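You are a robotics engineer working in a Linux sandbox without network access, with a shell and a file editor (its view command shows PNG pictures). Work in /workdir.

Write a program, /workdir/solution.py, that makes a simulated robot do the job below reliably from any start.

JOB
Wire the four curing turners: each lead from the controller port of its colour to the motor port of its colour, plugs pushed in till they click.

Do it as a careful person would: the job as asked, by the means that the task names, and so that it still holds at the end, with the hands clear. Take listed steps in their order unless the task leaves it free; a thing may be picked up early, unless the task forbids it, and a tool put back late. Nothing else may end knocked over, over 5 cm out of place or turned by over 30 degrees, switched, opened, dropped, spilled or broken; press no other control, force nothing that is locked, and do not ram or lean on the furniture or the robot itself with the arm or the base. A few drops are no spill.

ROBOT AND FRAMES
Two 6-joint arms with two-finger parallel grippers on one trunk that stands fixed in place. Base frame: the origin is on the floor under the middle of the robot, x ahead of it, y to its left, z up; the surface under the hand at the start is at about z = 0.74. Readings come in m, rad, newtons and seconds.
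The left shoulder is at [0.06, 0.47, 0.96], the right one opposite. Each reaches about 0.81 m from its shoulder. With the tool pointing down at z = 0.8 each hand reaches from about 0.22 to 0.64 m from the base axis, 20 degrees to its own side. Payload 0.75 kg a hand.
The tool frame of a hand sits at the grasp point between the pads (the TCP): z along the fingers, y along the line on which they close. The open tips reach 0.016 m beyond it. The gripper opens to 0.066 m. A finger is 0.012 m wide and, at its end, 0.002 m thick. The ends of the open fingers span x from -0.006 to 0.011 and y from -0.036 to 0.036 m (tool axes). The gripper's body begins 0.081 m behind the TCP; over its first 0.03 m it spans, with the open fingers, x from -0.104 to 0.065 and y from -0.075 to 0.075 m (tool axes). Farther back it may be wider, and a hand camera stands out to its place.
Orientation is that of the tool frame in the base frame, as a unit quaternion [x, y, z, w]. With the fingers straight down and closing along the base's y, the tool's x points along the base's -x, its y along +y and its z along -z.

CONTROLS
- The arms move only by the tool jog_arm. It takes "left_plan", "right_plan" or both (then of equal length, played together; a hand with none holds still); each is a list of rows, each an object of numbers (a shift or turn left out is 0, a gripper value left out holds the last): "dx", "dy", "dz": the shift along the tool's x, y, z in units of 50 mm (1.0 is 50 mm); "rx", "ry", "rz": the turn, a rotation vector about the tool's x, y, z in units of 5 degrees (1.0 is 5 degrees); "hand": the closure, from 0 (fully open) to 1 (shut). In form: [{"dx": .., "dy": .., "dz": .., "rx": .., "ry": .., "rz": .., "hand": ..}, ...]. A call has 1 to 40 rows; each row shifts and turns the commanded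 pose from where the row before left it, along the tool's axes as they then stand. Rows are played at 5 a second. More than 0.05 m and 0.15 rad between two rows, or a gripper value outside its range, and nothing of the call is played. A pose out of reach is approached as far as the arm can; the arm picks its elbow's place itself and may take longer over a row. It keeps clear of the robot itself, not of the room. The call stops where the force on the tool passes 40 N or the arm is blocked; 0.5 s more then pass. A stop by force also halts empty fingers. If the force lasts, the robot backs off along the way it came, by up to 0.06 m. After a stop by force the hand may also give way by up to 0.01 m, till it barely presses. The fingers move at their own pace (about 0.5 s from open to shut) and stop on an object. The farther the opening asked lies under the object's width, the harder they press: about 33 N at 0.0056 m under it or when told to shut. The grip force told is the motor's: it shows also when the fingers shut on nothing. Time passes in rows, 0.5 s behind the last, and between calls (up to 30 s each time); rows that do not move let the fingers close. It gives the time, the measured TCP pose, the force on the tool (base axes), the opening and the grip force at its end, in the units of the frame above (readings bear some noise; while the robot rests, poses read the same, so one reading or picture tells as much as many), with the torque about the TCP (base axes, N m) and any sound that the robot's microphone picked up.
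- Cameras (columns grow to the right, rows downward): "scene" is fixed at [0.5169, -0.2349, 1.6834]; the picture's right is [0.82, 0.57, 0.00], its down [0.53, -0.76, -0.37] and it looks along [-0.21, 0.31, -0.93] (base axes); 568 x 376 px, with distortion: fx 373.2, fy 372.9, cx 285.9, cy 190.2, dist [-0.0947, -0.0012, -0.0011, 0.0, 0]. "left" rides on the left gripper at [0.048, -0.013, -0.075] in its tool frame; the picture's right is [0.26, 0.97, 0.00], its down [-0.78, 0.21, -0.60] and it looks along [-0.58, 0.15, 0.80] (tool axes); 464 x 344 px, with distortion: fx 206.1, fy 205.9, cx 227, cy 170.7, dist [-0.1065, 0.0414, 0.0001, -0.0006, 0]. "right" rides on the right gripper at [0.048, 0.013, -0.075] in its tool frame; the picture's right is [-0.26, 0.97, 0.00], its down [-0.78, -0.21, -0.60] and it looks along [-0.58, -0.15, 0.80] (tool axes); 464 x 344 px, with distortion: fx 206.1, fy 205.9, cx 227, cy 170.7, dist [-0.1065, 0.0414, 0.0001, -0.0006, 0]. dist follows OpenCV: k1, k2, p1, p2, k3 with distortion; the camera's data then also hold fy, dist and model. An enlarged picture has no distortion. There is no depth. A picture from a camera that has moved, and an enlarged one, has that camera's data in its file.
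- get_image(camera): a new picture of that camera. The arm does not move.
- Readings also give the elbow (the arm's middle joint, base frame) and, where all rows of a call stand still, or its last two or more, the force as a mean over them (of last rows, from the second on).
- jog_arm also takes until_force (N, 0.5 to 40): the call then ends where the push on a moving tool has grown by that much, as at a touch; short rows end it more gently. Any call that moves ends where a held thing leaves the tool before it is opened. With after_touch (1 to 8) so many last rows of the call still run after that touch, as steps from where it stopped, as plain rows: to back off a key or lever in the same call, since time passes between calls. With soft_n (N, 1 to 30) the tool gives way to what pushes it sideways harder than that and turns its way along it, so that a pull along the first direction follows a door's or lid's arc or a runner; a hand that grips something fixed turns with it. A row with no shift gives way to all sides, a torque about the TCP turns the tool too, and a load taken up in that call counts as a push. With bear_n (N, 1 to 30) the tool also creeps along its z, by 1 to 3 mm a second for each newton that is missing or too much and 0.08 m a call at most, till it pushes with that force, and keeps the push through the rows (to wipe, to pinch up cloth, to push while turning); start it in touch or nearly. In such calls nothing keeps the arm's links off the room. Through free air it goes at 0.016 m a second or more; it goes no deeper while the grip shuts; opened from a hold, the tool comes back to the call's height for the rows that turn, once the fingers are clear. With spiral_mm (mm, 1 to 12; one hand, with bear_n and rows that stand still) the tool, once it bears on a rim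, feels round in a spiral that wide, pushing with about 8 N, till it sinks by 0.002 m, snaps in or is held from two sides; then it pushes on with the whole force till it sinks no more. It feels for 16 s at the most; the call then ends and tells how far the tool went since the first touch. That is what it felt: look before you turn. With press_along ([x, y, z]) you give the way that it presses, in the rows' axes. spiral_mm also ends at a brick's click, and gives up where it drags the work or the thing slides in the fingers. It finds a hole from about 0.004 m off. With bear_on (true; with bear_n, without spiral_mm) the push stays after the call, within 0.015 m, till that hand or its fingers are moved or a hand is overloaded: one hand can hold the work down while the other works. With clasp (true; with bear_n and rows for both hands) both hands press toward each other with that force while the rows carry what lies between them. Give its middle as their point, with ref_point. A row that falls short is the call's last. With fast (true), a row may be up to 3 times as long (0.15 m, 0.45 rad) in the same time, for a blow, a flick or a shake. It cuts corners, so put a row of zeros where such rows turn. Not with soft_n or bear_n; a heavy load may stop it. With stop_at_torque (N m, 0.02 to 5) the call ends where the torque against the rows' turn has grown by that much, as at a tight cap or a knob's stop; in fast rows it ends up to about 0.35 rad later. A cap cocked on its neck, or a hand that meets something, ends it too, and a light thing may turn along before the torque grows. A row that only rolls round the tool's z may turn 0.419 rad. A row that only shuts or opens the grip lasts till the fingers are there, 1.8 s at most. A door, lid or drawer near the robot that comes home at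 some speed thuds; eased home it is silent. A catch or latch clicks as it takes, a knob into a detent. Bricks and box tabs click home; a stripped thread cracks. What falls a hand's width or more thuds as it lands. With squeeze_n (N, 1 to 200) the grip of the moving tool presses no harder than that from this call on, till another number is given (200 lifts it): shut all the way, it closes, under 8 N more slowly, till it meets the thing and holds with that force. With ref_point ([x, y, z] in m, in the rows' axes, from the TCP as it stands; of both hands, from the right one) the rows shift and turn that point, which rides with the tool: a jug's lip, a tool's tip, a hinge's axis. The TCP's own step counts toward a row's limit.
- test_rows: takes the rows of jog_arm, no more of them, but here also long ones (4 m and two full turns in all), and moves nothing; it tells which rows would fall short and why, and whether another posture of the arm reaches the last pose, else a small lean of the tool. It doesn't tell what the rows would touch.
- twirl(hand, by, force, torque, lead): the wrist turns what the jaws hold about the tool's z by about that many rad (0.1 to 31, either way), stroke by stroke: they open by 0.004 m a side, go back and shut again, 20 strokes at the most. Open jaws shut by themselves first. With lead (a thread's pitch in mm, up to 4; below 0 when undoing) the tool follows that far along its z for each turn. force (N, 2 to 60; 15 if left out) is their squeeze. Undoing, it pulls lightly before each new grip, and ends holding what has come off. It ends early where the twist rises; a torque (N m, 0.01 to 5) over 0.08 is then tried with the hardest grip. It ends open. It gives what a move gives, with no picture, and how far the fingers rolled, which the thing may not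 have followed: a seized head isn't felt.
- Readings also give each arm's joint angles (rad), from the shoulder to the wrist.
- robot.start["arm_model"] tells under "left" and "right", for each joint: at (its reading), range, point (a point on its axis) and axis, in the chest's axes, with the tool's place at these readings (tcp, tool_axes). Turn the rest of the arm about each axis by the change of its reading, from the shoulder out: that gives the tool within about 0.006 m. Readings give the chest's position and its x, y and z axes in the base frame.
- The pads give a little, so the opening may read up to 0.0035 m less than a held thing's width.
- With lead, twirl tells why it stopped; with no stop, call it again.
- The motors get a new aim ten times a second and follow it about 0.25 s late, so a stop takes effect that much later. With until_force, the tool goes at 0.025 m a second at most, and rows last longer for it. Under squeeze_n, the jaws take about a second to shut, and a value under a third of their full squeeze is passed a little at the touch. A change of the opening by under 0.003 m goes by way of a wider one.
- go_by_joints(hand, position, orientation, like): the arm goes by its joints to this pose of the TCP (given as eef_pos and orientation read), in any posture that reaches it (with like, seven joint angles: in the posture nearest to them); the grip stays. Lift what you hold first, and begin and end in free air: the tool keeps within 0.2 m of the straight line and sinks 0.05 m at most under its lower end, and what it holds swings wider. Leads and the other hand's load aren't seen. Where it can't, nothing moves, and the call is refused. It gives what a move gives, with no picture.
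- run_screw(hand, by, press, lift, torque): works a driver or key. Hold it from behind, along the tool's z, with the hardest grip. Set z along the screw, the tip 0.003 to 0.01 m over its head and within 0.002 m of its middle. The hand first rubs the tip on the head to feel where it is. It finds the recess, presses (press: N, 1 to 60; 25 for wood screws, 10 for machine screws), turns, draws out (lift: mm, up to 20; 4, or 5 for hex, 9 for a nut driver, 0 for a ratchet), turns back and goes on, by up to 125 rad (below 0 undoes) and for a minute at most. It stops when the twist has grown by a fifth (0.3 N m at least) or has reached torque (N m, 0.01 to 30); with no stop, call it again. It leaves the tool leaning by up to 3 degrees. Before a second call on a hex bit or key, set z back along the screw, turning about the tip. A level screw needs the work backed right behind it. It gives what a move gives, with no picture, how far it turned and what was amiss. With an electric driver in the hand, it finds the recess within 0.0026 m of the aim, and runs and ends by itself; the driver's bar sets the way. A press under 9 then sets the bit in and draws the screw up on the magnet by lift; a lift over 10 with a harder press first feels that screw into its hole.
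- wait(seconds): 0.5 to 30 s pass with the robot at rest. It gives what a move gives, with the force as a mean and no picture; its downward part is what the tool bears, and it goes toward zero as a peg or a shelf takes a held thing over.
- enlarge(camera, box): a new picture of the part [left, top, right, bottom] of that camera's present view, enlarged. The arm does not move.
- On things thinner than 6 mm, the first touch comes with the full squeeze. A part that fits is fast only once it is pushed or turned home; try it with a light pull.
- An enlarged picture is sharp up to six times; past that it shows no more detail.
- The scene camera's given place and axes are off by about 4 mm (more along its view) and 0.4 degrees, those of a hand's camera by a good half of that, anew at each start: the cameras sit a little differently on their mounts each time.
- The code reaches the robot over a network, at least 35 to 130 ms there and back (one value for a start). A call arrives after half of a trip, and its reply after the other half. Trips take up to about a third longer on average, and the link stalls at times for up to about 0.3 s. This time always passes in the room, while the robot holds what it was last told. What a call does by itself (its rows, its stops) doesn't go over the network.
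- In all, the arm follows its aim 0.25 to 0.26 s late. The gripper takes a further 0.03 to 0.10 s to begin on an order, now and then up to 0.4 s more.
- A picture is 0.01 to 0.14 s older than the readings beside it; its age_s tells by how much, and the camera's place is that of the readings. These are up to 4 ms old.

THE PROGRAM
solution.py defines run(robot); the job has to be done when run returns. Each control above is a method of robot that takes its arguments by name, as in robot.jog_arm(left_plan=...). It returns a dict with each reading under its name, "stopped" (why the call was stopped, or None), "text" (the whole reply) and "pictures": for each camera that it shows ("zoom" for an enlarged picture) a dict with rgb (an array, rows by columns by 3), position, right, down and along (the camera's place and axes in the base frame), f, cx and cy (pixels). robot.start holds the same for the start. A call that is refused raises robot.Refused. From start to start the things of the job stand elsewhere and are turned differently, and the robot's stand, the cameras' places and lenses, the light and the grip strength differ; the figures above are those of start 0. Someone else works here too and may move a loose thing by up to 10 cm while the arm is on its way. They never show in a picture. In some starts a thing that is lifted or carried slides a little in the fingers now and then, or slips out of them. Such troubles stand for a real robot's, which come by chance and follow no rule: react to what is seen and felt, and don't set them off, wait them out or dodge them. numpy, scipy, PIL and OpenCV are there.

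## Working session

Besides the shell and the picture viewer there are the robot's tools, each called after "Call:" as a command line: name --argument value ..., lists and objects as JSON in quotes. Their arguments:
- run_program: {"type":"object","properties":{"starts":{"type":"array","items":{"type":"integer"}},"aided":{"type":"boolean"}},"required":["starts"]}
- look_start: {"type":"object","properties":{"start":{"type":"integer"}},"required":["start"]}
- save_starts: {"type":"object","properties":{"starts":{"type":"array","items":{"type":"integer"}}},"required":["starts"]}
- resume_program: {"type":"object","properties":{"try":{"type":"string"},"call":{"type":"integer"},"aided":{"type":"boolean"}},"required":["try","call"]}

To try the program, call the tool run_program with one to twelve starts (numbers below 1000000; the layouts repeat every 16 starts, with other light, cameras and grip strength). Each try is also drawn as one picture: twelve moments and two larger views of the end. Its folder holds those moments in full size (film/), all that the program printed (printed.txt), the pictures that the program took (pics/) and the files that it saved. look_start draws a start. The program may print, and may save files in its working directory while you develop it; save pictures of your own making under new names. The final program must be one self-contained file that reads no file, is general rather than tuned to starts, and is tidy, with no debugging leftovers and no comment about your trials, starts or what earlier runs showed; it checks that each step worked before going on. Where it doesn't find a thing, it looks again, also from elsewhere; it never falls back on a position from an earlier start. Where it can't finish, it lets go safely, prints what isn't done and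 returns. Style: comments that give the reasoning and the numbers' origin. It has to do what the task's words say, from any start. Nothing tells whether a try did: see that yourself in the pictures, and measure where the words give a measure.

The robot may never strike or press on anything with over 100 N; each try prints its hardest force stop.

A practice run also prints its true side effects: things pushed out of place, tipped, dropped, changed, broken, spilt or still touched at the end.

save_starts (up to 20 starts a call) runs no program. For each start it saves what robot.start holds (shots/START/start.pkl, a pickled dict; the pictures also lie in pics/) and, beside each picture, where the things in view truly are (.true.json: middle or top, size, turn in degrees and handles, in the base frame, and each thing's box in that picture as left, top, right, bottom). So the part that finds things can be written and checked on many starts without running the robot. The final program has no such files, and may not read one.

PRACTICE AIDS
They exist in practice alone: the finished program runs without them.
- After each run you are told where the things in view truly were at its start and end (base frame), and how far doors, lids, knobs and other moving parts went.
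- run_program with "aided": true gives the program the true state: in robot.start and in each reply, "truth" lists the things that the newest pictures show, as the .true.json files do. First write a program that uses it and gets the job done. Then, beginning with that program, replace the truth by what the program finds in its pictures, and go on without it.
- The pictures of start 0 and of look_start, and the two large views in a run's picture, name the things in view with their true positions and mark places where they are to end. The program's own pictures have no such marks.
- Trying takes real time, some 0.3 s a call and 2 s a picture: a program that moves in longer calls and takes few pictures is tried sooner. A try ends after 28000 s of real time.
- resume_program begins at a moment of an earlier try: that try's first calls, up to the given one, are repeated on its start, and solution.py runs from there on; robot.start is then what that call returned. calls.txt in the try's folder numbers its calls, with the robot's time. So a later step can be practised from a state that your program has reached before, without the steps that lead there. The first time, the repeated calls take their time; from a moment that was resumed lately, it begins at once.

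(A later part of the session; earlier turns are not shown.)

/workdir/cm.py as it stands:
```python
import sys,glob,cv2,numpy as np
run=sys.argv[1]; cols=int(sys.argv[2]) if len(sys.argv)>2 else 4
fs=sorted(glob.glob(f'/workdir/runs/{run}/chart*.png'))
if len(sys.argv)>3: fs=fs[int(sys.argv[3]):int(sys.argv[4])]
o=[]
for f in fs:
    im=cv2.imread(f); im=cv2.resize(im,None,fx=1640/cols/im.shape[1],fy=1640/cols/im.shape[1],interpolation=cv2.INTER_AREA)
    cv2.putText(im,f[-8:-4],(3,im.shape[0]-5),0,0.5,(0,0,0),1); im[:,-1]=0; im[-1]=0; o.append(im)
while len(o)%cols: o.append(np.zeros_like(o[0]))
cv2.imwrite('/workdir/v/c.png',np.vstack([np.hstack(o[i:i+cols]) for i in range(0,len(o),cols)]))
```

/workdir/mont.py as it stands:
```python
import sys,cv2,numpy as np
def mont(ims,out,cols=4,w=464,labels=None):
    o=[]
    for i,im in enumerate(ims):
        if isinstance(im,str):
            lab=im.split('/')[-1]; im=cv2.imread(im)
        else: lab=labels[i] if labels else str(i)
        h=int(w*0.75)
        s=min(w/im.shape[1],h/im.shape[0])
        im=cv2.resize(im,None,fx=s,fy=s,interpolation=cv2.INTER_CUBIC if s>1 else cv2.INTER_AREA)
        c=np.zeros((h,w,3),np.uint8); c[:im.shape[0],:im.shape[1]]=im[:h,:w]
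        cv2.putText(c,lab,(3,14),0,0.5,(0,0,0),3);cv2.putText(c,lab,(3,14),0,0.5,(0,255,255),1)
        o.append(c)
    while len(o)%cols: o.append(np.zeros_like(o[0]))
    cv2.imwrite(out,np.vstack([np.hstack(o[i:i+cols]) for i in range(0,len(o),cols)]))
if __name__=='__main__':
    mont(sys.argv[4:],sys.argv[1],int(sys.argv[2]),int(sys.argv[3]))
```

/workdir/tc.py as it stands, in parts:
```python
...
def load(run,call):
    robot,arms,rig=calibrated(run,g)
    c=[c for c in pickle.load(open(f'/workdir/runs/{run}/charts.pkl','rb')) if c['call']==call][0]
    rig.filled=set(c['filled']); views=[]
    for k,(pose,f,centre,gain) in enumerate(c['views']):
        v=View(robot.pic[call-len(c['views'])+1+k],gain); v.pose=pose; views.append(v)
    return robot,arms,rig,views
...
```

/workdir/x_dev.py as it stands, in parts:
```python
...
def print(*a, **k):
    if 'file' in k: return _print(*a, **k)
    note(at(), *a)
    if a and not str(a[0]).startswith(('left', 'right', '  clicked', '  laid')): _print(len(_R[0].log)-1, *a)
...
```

View /workdir/v/c1.png

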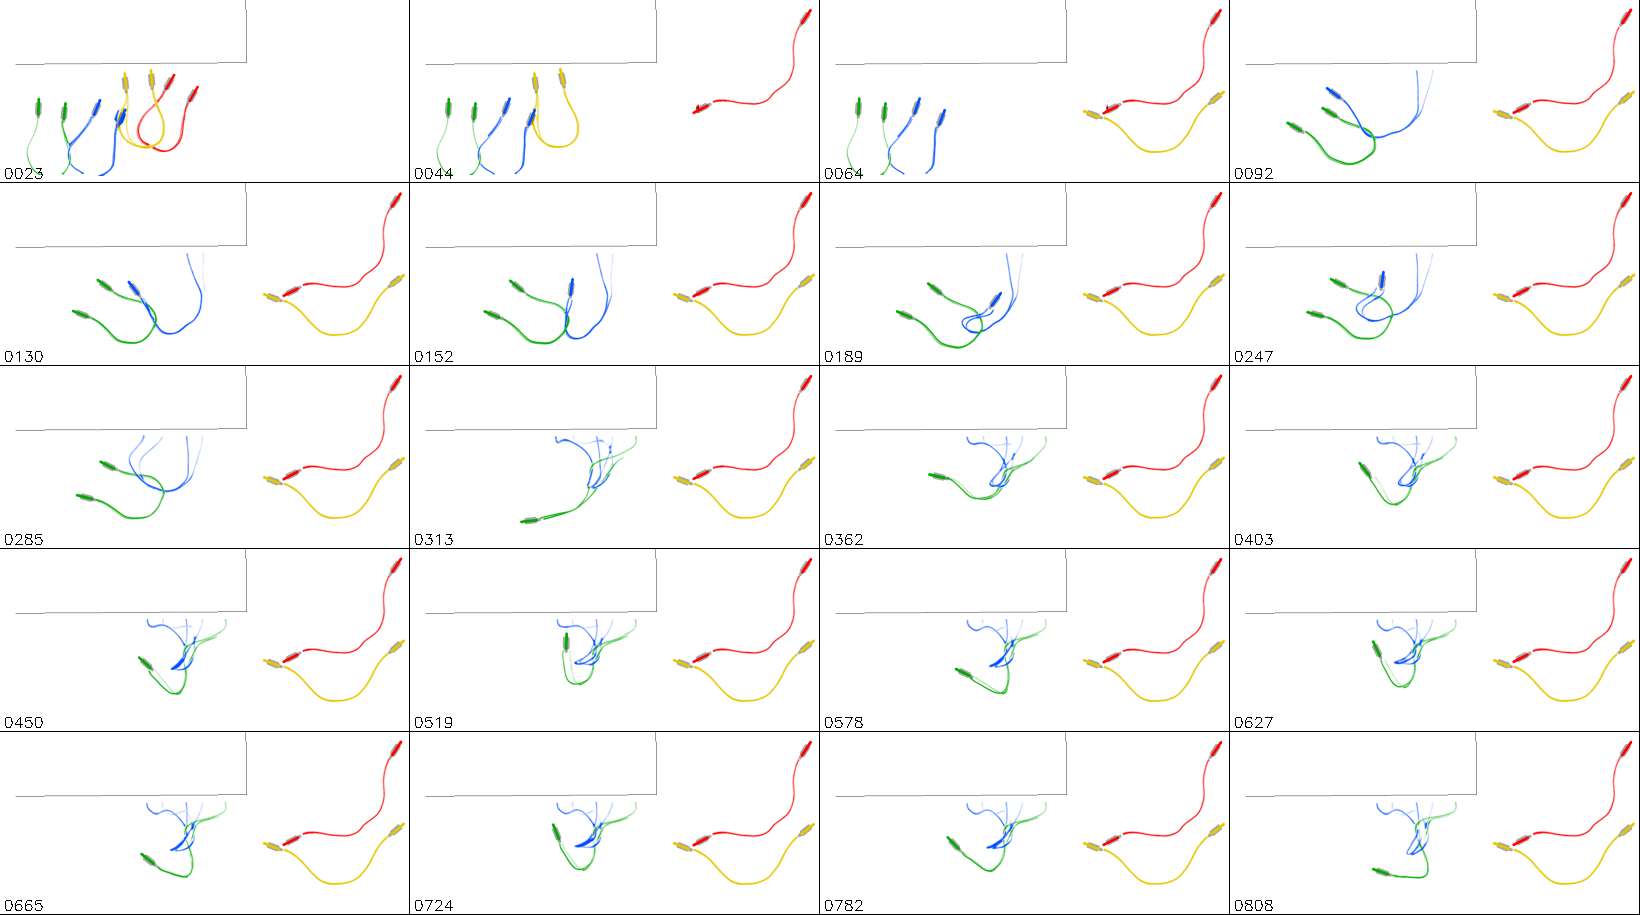

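View /workdir/v/c.png

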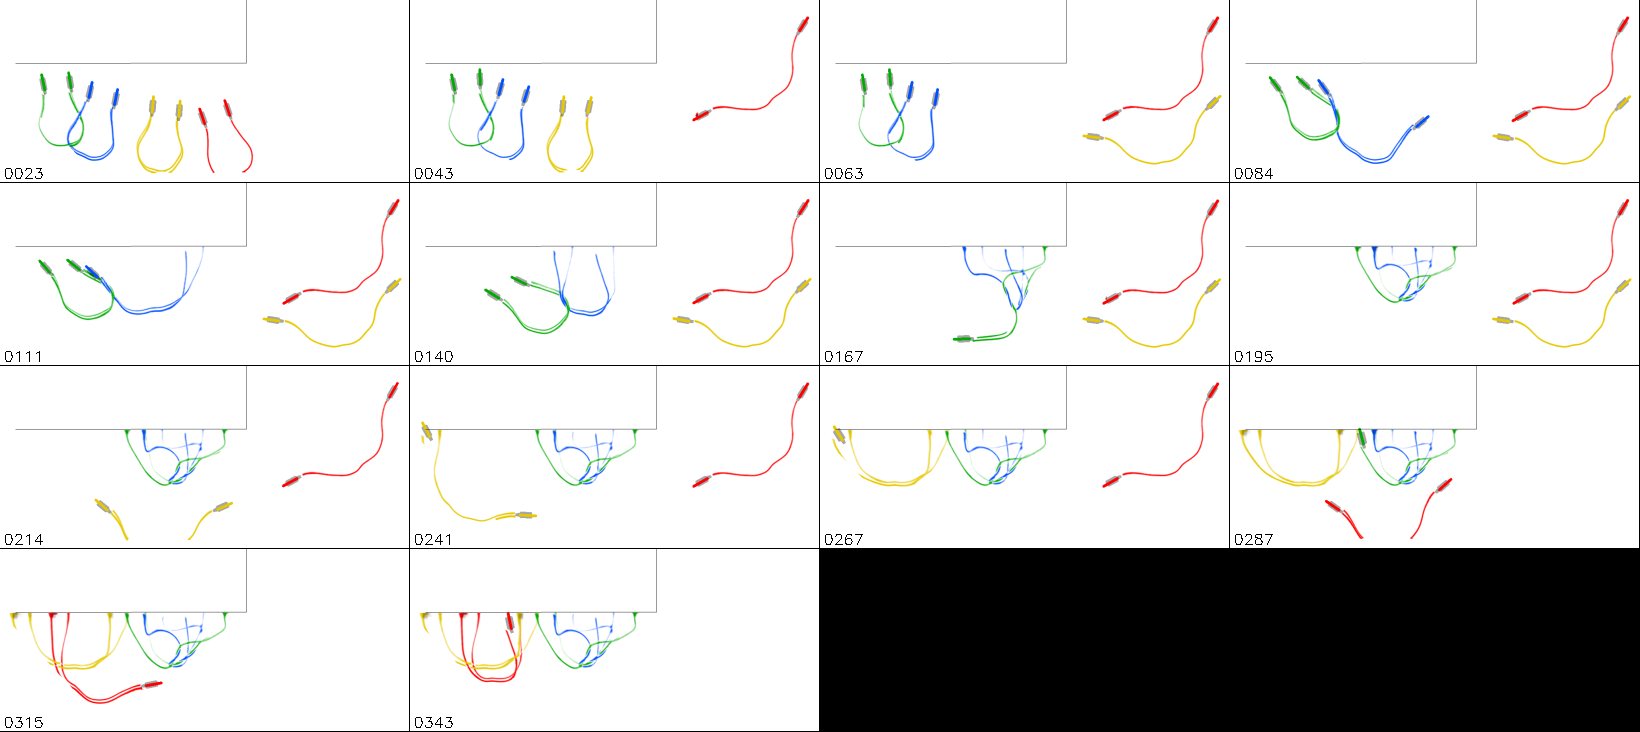

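```bash
cd /workdir; python3 cm.py 015_start1 4 0 20; cp v/c.png v/c1.png; python3 cm.py 015_start6 4 0 16; python3 - <<'E'
import pickle,glob,numpy as np
for r in sorted(glob.glob('/workdir/runs/015_*')+glob.glob('/workdir/runs/014_start[0579]')):
    p,_=pickle.load(open(r+'/cal.pkl','rb'))
    c=np.mean([v[:3,3] for v in p.values()],0); print(r[-7:],c.round(3), end=' | ')
E
```

```text
_start0 [0.519 0.025 0.78 ] | Traceback (most recent call last):
  File "<stdin>", line 3, in <module>
FileNotFoundError: [Errno 2] No such file or directory: '/workdir/runs/014_start5/cal.pkl'
```

View /workdir/v/c1.png

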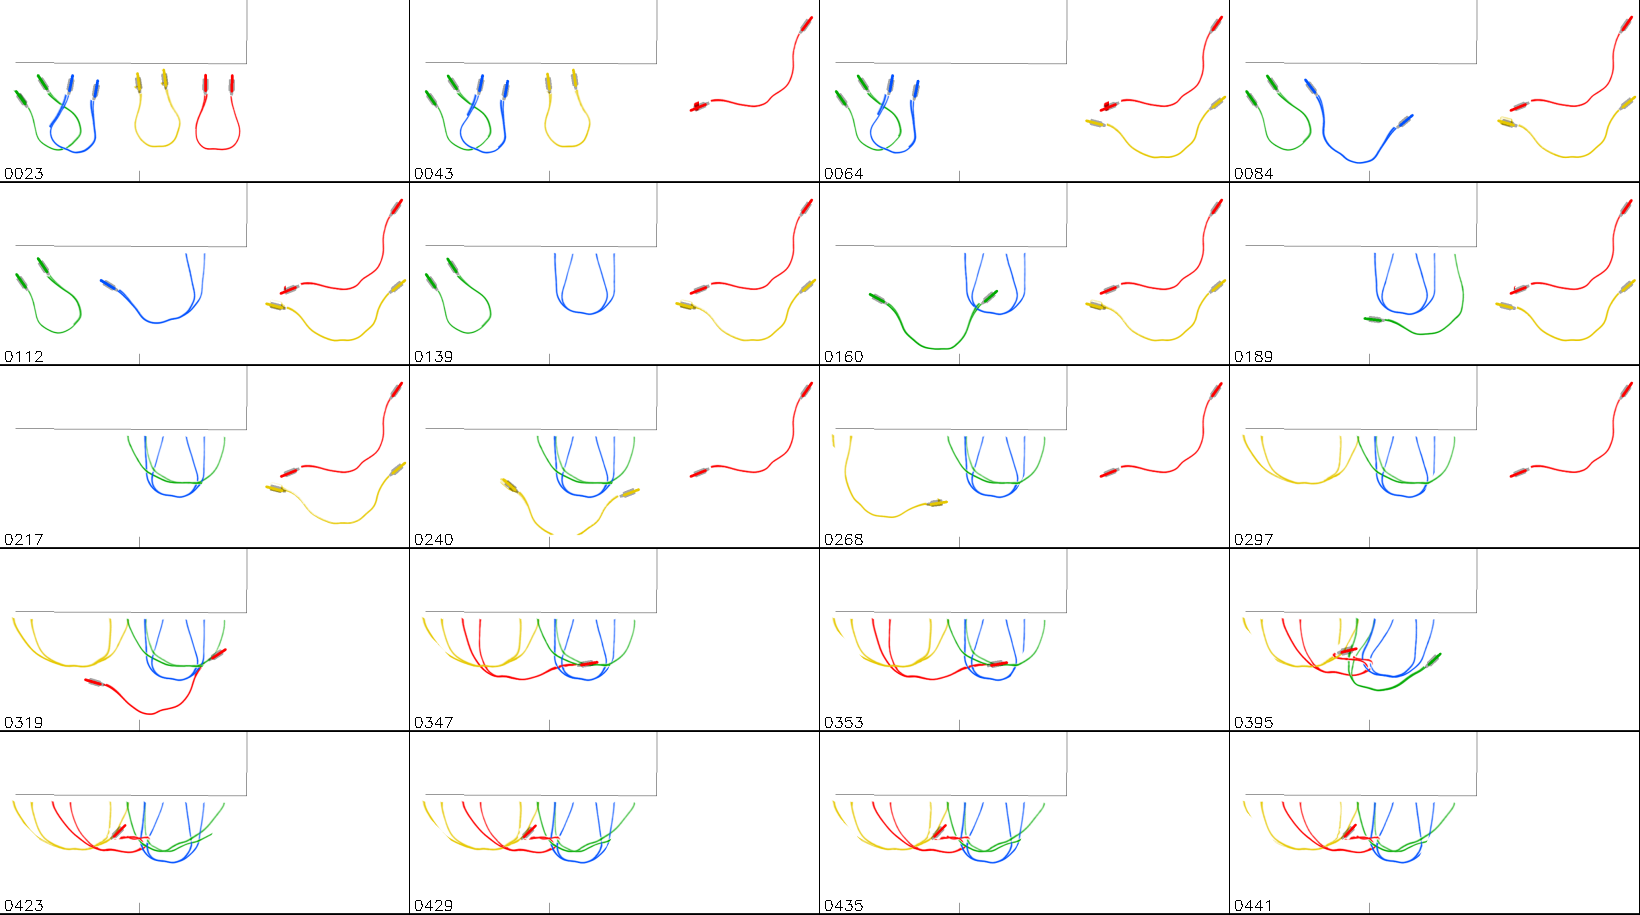

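View /workdir/v/c.png

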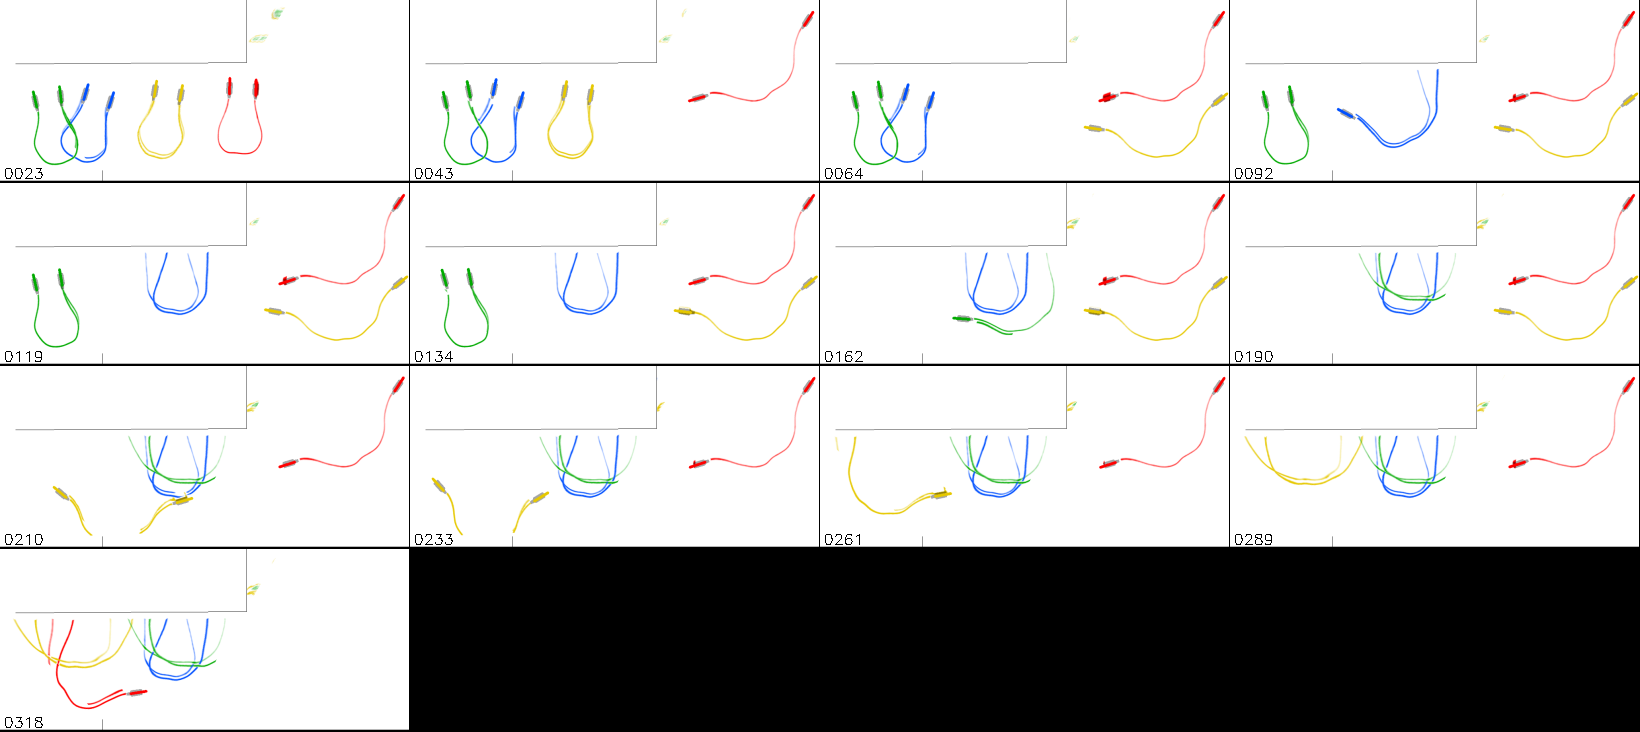

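```bash
cd /workdir; ls shots; ls shots/0 shots/0/pics; python3 - <<'E'
import json,glob
for f in sorted(glob.glob('/workdir/shots/*/pics/*scene.json')):
    d=json.load(open(f)); print(f.split('/')[3], [round(v,2) for v in d['position']], [round(v,2) for v in d['along']])
E
```

```text
0
1
10
11
12
13
14
15
16
17
2
22
28
3
31
4
47
5
6
7
8
9
shots/0:
pics
start.pkl

shots/0/pics:
000_left.json
000_left.png
000_left.true.json
000_right.json
000_right.png
000_right.true.json
000_scene.json
000_scene.png
000_scene.true.json
0 [0.52, -0.23, 1.68] [-0.21, 0.31, -0.93]
1 [0.5, 0.23, 1.71] [-0.3, -0.23, -0.93]
10 [0.39, -0.09, 1.73] [-0.14, 0.11, -0.98]
11 [0.51, -0.24, 1.68] [-0.24, 0.3, -0.92]
12 [0.29, 0.06, 1.76] [0.09, 0.06, -0.99]
13 [0.09, 0.12, 1.73] [0.26, -0.12, -0.96]
14 [0.45, 0.15, 1.72] [-0.21, -0.19, -0.96]
15 [0.26, -0.77, 1.05] [0.08, 0.98, -0.17]
16 [0.51, 0.25, 1.69] [-0.22, -0.29, -0.93]
17 [0.44, 0.29, 1.7] [-0.22, -0.3, -0.93]
2 [0.47, 0.23, 1.72] [-0.22, -0.23, -0.95]
22 [0.01, -0.27, 1.71] [0.28, 0.26, -0.92]
28 [0.56, 0.05, 1.74] [-0.26, 0.02, -0.97]
3 [0.44, 0.22, 2.07] [-0.13, -0.2, -0.97]
31 [0.5, -0.19, 1.7] [-0.26, 0.2, -0.95]
4 [0.37, -0.3, 2.04] [-0.04, 0.29, -0.96]
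47 [0.25, -0.77, 1.06] [0.09, 0.98, -0.18]
5 [0.43, -0.32, 1.72] [-0.1, 0.3, -0.95]
6 [0.43, -0.01, 1.77] [-0.2, -0.03, -0.98]
7 [0.57, -0.2, 1.69] [-0.29, 0.21, -0.93]
8 [0.43, 0.31, 1.68] [-0.11, -0.37, -0.92]
9 [0.47, -0.09, 1.75] [-0.2, 0.09, -0.97]
```

```bash
cd /workdir; python3 - <<'E'
import cv2,numpy as np
ims=[cv2.resize(cv2.imread(f'shots/{s}/pics/000_scene.png'),None,fx=1.45,fy=1.45) for s in (15,47,0,22)]
ims=[cv2.LUT(i,np.uint8(255*(np.arange(256)/255)**0.6)) for i in ims]
cv2.imwrite('v/a.png',np.vstack([np.hstack(ims[:2]),np.hstack(ims[2:])]))
E
```

```text
(no output)
```

View /workdir/v/a.png

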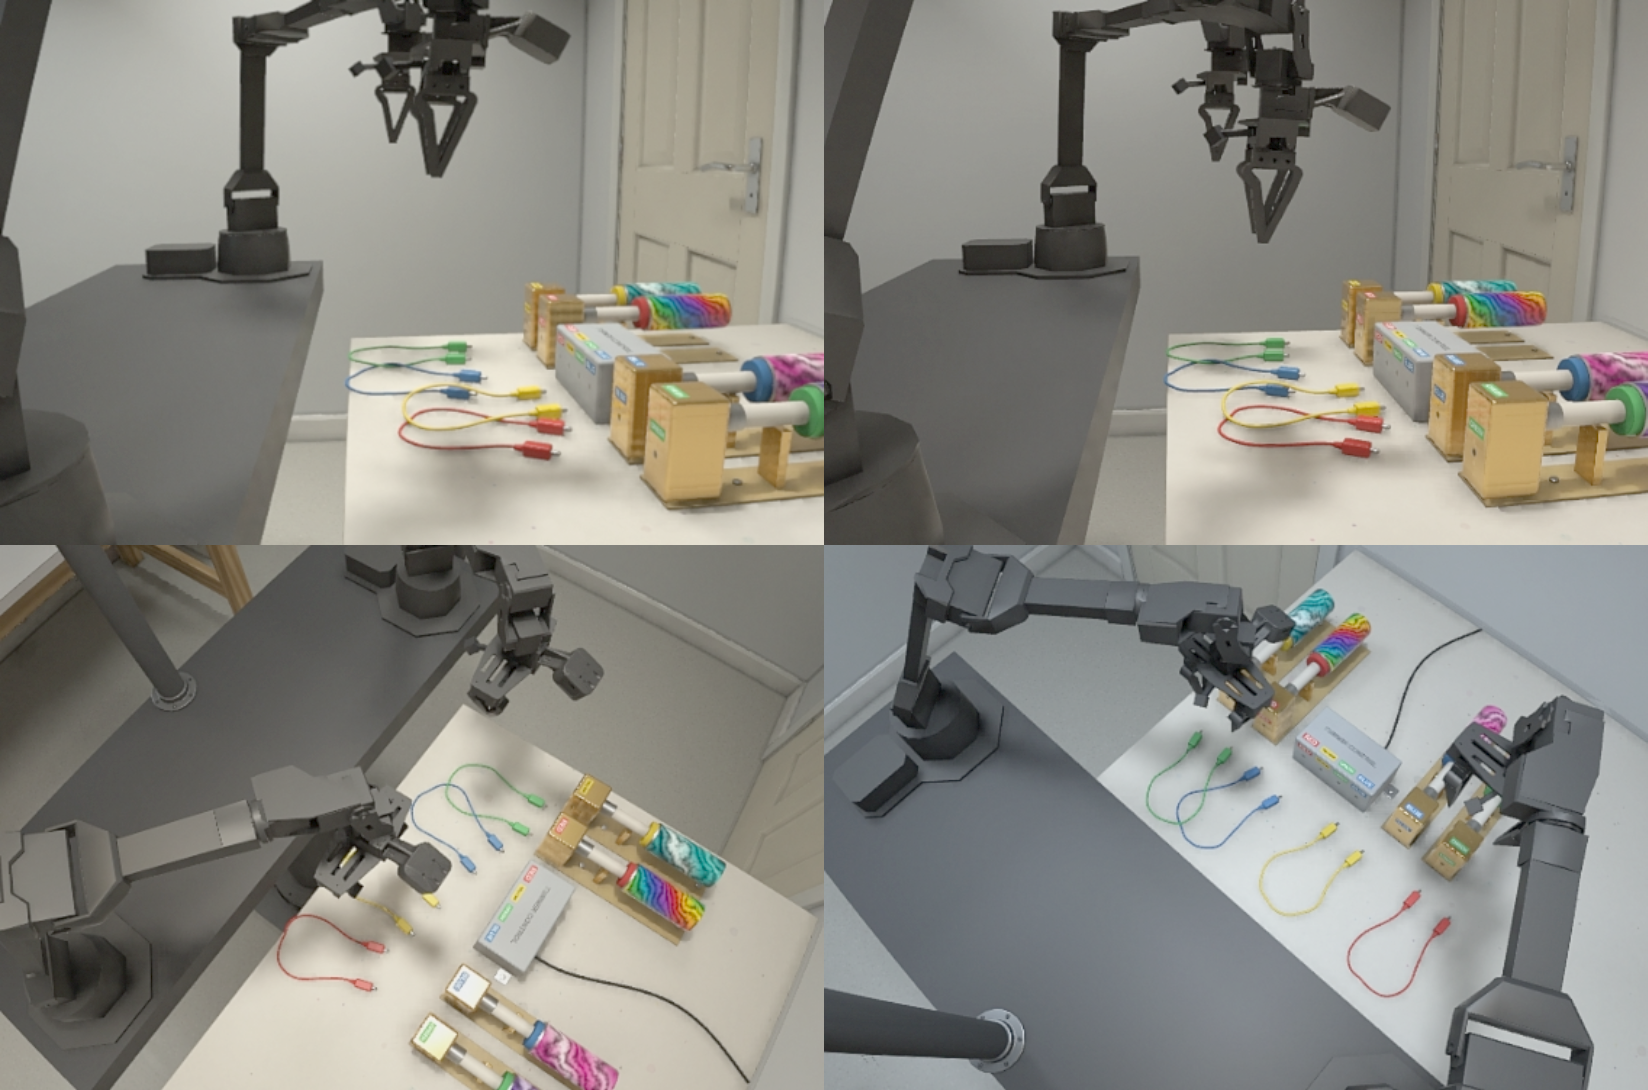

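```bash
cd /workdir; cat > trail.py <<'E'
# trail.py RUNPREFIX : where the plugs lay (rig frame: depth, across, heading) at each move
import sys,glob,re
for r in sorted(glob.glob(f'/workdir/runs/{sys.argv[1]}*'),key=lambda s:int(s.split('start')[1])):
    L=open(r+'/notes.txt').read().split('\n'); out=[]; chart=''
    for i,l in enumerate(L):
        if ' chart ' in l and 'hand takes' in L[i+1]: chart=l.split('chart ')[1]
        m=re.search(r'(left|right) hand takes the (\w)\w+ plug (to the )?(\w)',l)
        if m and m.group(2) in sys.argv[2] and m.group(4)!='a':
            ps=[p.split() for p in chart.split('; ') if p.startswith(m.group(2))]
            out.append(f"{m.group(1)[0]}{m.group(2).upper()}{m.group(4)} "+'|'.join(f"{-int(p[1].split(',')[0])},{p[1].split(',')[1]}{p[2]}" for p in ps))
    print(r.split('start')[1],'  '.join(out[:int(sys.argv[3])]))
E
python3 trail.py 015 r 4; python3 trail.py 015 y 4;  python3 trail.py 015 g 4; python3 - <<'E'
import pickle,glob,numpy as np
for r in sorted(glob.glob('/workdir/runs/015_*')):
    p,_=pickle.load(open(r+'/cal.pkl','rb'))
    c=np.mean([v[:3,3] for v in p.values()],0); print(r.split('start')[1],c[:2].round(3), end=' | ')
E
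```

```text
1 rRm 107,-399h112|-100,-664h-35  lRm 177,91h74|106,-217h-56  lRc 129,-116h-80  lRc 130,-116h-80
2 rRm 118,-399h116|-97,-663h-35  lRm 161,22h49|107,-247h-48  lRc 164,-63h-74
3 rRm 128,-413h118|-102,-662h-32  lRm 181,65h50|134,-198h-48  lRc 200,2h-78
4 
6 rRm 89,-396h107|-105,-672h-34  rRc 203,-13h-82
8 rRm 113,-402h111|-93,-667h-34  lRm 203,69h49|160,-196h-47  lRc 203,8h-79
10 rRm 126,-417h118|-97,-665h-29  lRm 190,67h51|144,-219h-55  lRc 194,-7h-76
11 rRm 115,-408h111|-92,-665h-33  lRm 184,27h50|141,-243h-48  lRc 187,-4h-76
12 rRm 107,-401h111|-100,-665h-34  lRm 190,-38h49|125,-288h-40  lRc 206,-1h-81
13 rRm 123,-400h117|-91,-658h-30  lRm 193,3h50|129,-257h-48  lRc 199,-14h-77
14 rRm 95,-395h109|-99,-667h-34  lRm 173,101h51|136,-196h-56  lRc 214,15h-84
15 rRm 116,-405h116|-108,-665h-34  lRm 141,-193h-44|198,65h51  lRc 205,13h-77
1 rYm 148,-365h76|97,-669h-49  lYm 143,76h49|159,-222h-69  lYc 186,35h-82
2 rYm 184,-356h90|98,-664h-48  lYm 162,22h51|140,-260h-49  lYc 179,31h-76
3 rYm 194,-362h85|97,-665h-48  lYm 208,115h50|209,-182h-68  lYc 227,32h-100
4 
6 rYm 166,-361h81|96,-674h-50  lYm 161,175h50|181,-128h-75  lYm 142,255h41|172,5h-58  rYc 166,26h-80
8 rYm 56,-436h28|80,-618h-28  lYm 205,-216h-63|209,84h50  lYc 215,26h-88
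10 rYm 178,-361h83|102,-667h-49  lYm 203,67h49|200,-212h-62  lYc 216,36h-95
11 rYm 181,-367h81|101,-666h-46  lYm 181,26h49|192,-259h-62  lYc 215,30h-96
12 rYm 171,-365h80|98,-669h-50  lYm 183,-316h-58|206,-38h50  lYc 223,37h-98
13 rYm 175,-350h81|103,-660h-51  lYm 206,18h49|194,-264h-60  lYc 226,35h-96
14 rYm 173,-356h83|97,-668h-50  lYm 203,116h49|196,-174h-64  lYc 219,38h-96
15 rYm 132,-356h69|92,-665h-50  lYm 199,71h50|148,-204h-42  lYc 193,34h-83
1 lGm 93,274h35|53,221h34  rGm 133,182h61|128,-97h-49  rGc 184,-35h84  rGm 120,-181h-46
2 lGm 69,271h8|61,206h7  rGm 137,121h61|176,-187h-71  lGc 157,-27h78  lGc 107,-1h61
3 lGm 58,213h-14|80,148h-20  rGm 112,152h36|203,-82h-51  rGm 198,-40h50|141,-248h-23  rGc 187,-38h81
4 lGm 105,74h75|161,123h72  rGm 215,13h86|204,-171h-43  rGc   rGc 
6 rGm 82,176h9|95,240h13  rGm 81,178h11|82,242h16  rGc 183,-30h85
8 lGm 113,138h2|115,204h2  rGm 208,-128h-75|125,156h49  rGc 185,-41h82
10 lGm 130,188h36|169,241h38  rGm 190,159h60|205,-130h-50  rGc 220,-40h96
11 lGm 111,234h35|83,183h37  rGm 156,115h60|193,-172h-49  lGc 182,-25h82  lGc 109,-8h66
12 lGm 82,249h-13|99,185h-14  rGm 142,90h62|157,-201h-48  lGc 163,-24h78
13 lGm 65,208h28|97,266h28  rGm 179,120h55|209,-152h-49  lGc 209,-29h93  lGc 145,-24h68
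14 lGm 88,255h-0|87,189h2  rGm 136,166h40|202,-81h-49  rGc 194,-34h88
15 rGm 170,112h75|92,55h63  rGc 229,27h96  rGc 118,31h76  rGc 103,-11h38
1 [0.466 0.021] | 10 [0.512 0.025] | 11 [0.515 0.072] | 12 [0.52  0.122] | 13 [0.53  0.068] | 14 [ 0.516 -0.023] | 15 [0.519 0.03 ] | 2 [0.47  0.075] | 3 [ 0.517 -0.017] | 4 [0.516 0.075] | 6 [ 0.465 -0.071] | 8 [0.514 0.026] | 
```

```bash
cd /workdir; cat tc.py; cat off.py | head -40; cat pv.py mv.py; python3 pv.py 015_start4 2 800 58 59 60 61
```

```text
# tc.py run call... : replays Job.look (ending at this call) and the choice
import sys,re,numpy as np,pickle
from off import *
g=lib(ALL); globals().update(g)
def fmt(T): return f'{T[0,3]*1000:.0f},{T[1,3]*1000:.0f},{T[2,3]*1000:.0f} h{heading_of(T)/DEG:.0f}'
def load(run,call):
    robot,arms,rig=calibrated(run,g)
    c=[c for c in pickle.load(open(f'/workdir/runs/{run}/charts.pkl','rb')) if c['call']==call][0]
    rig.filled=set(c['filled']); views=[]
    for k,(pose,f,centre,gain) in enumerate(c['views']):
        v=View(robot.pic[call-len(c['views'])+1+k],gain); v.pose=pose; views.append(v)
    return robot,arms,rig,views
if __name__=='__main__':
  import time
  for call in map(int,sys.argv[2:]):
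    robot,arms,rig,views=load(sys.argv[1],call); filled=rig.filled; rig.filled=set()
    job=Job(arms,rig); rig.filled=filled; t=time.time()
    chart=job.chart=Chart(views,rig); R=np.linalg.inv(rig.spot(0,0))
    print(call,f'{time.time()-t:.1f}s','; '.join(f'{p.colour[0]} {fmt(R@p.pose)} {p.share:.2f}' for p in chart.plugs))
    for e in sorted(job.errands(),key=lambda e:e[0])[:3]:
        print('  ',e.turn,e.plug.colour,fmt(R@e.plug.pose),e.port,[(a.name[0],(round(float(b.cost),2),b.cable) if (b:=best_grasp(a,e.plug,chart,[])) else None) for a in arms.values()],
              'holds',[round(float(h[0]),1) for h in holds(e.plug,chart)][::2][:12])
    for c in COLOURS:
        if len(rig.free_ports(c))==1: print('   hidden end',c,[fmt(R@p.pose) for p in chart.hidden_end(c,rig.seats(c))])
import pickle,glob,json,sys
def lib(parts=('p1_base.py','p2_vision.py')):
    g={}
    for p in parts: exec(compile(open('/workdir/'+p).read(),p,'exec'),g)
    return g
def pics(run):
    log=pickle.load(open(f'/workdir/runs/{run}/log.pkl','rb'))
    return [(e[1],e[2],list(e[3]['pictures'].values())[0],e[3].get('truth'),e[4] if len(e)>4 else None) for e in log if e[0]=='pic']

def zooms(run):
    """(call number, kwargs, picture dict with rgb, reply) for each enlarged picture of a dev run"""
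    import numpy as np
    from PIL import Image
    log=pickle.load(open(f'/workdir/runs/{run}/log.pkl','rb'))
    fs=sorted(glob.glob(f'/workdir/runs/{run}/pics/*_zoom.png'),key=lambda f:int(f.split('/')[-1].split('_')[0]))
    es=[(i,e) for i,e in enumerate(log) if e[0]=='enlarge']
    return log,[(i,e[1],dict(e[2]['pictures']['zoom'],rgb=np.array(Image.open(f).convert('RGB'))),e[2]) for (i,e),f in zip(es,fs)]

ALL=('p1_base.py','p2_vision.py','p3_motion.py','p4_table.py','p5_hands.py','p6_job.py')
class Fake:
    """Hands out the recorded replies of a dev run in order (or from .at)."""
    def __init__(s,run):
        s.log,Z=zooms(run); s.start=s.log[0][2]; s.at=1; s.pic={i:p for i,k,p,r in Z}
    def reply(s,**k):
        r=dict(s.log[s.at][2])
        if s.at in s.pic: r['pictures']={'zoom':s.pic[s.at]}
        s.at+=1; return r
    jog_arm=enlarge=reply
def calibrated(run,g):
    import os,numpy as np
    robot=Fake(run); arms={n:g['Arm'](robot,n) for n in g['SIDE']}
    f=f'/workdir/runs/{run}/cal.pkl'
    if not os.path.exists(f):
        S=[]
        for i,(n,k,r) in enumerate(robot.log):
            if n=='enlarge':
                if k['box'][1]!=5: break
                arm=arms[k['camera']]; robot.at=i; view=arm.look([0]*4)
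                for name,pose in g['find_ports'](view).items():
                    S.append(g['Sighting'](arm,arm.read,name,(view.project(g['carry'](pose,g['PORT_MARKS']))-view.centre)/view.f))
# pv.py run cols width p1 p2 ... : montage of the run's pictures by their p-number in notes.txt -> v/a.png
import sys,glob
from mont import mont
fs=sorted(glob.glob(f'/workdir/runs/{sys.argv[1]}/pics/*_zoom.png'),key=lambda f:int(f.split('/')[-1].split('_')[0]))
mont([fs[int(n)-1] for n in sys.argv[4:]],'/workdir/v/a.png',int(sys.argv[2]),int(sys.argv[3]))
# mv.py cols width run:pN ... : montage across runs -> v/a.png
import sys,glob
from mont import mont
o=[]
for a in sys.argv[3:]:
    run,n=a.split(':')
    fs=sorted(glob.glob(f'/workdir/runs/{run}/pics/*_zoom.png'),key=lambda f:int(f.split('/')[-1].split('_')[0])); o.append(fs[int(n)-1])
mont(o,'/workdir/v/a.png',int(sys.argv[1]),int(sys.argv[2]))
```

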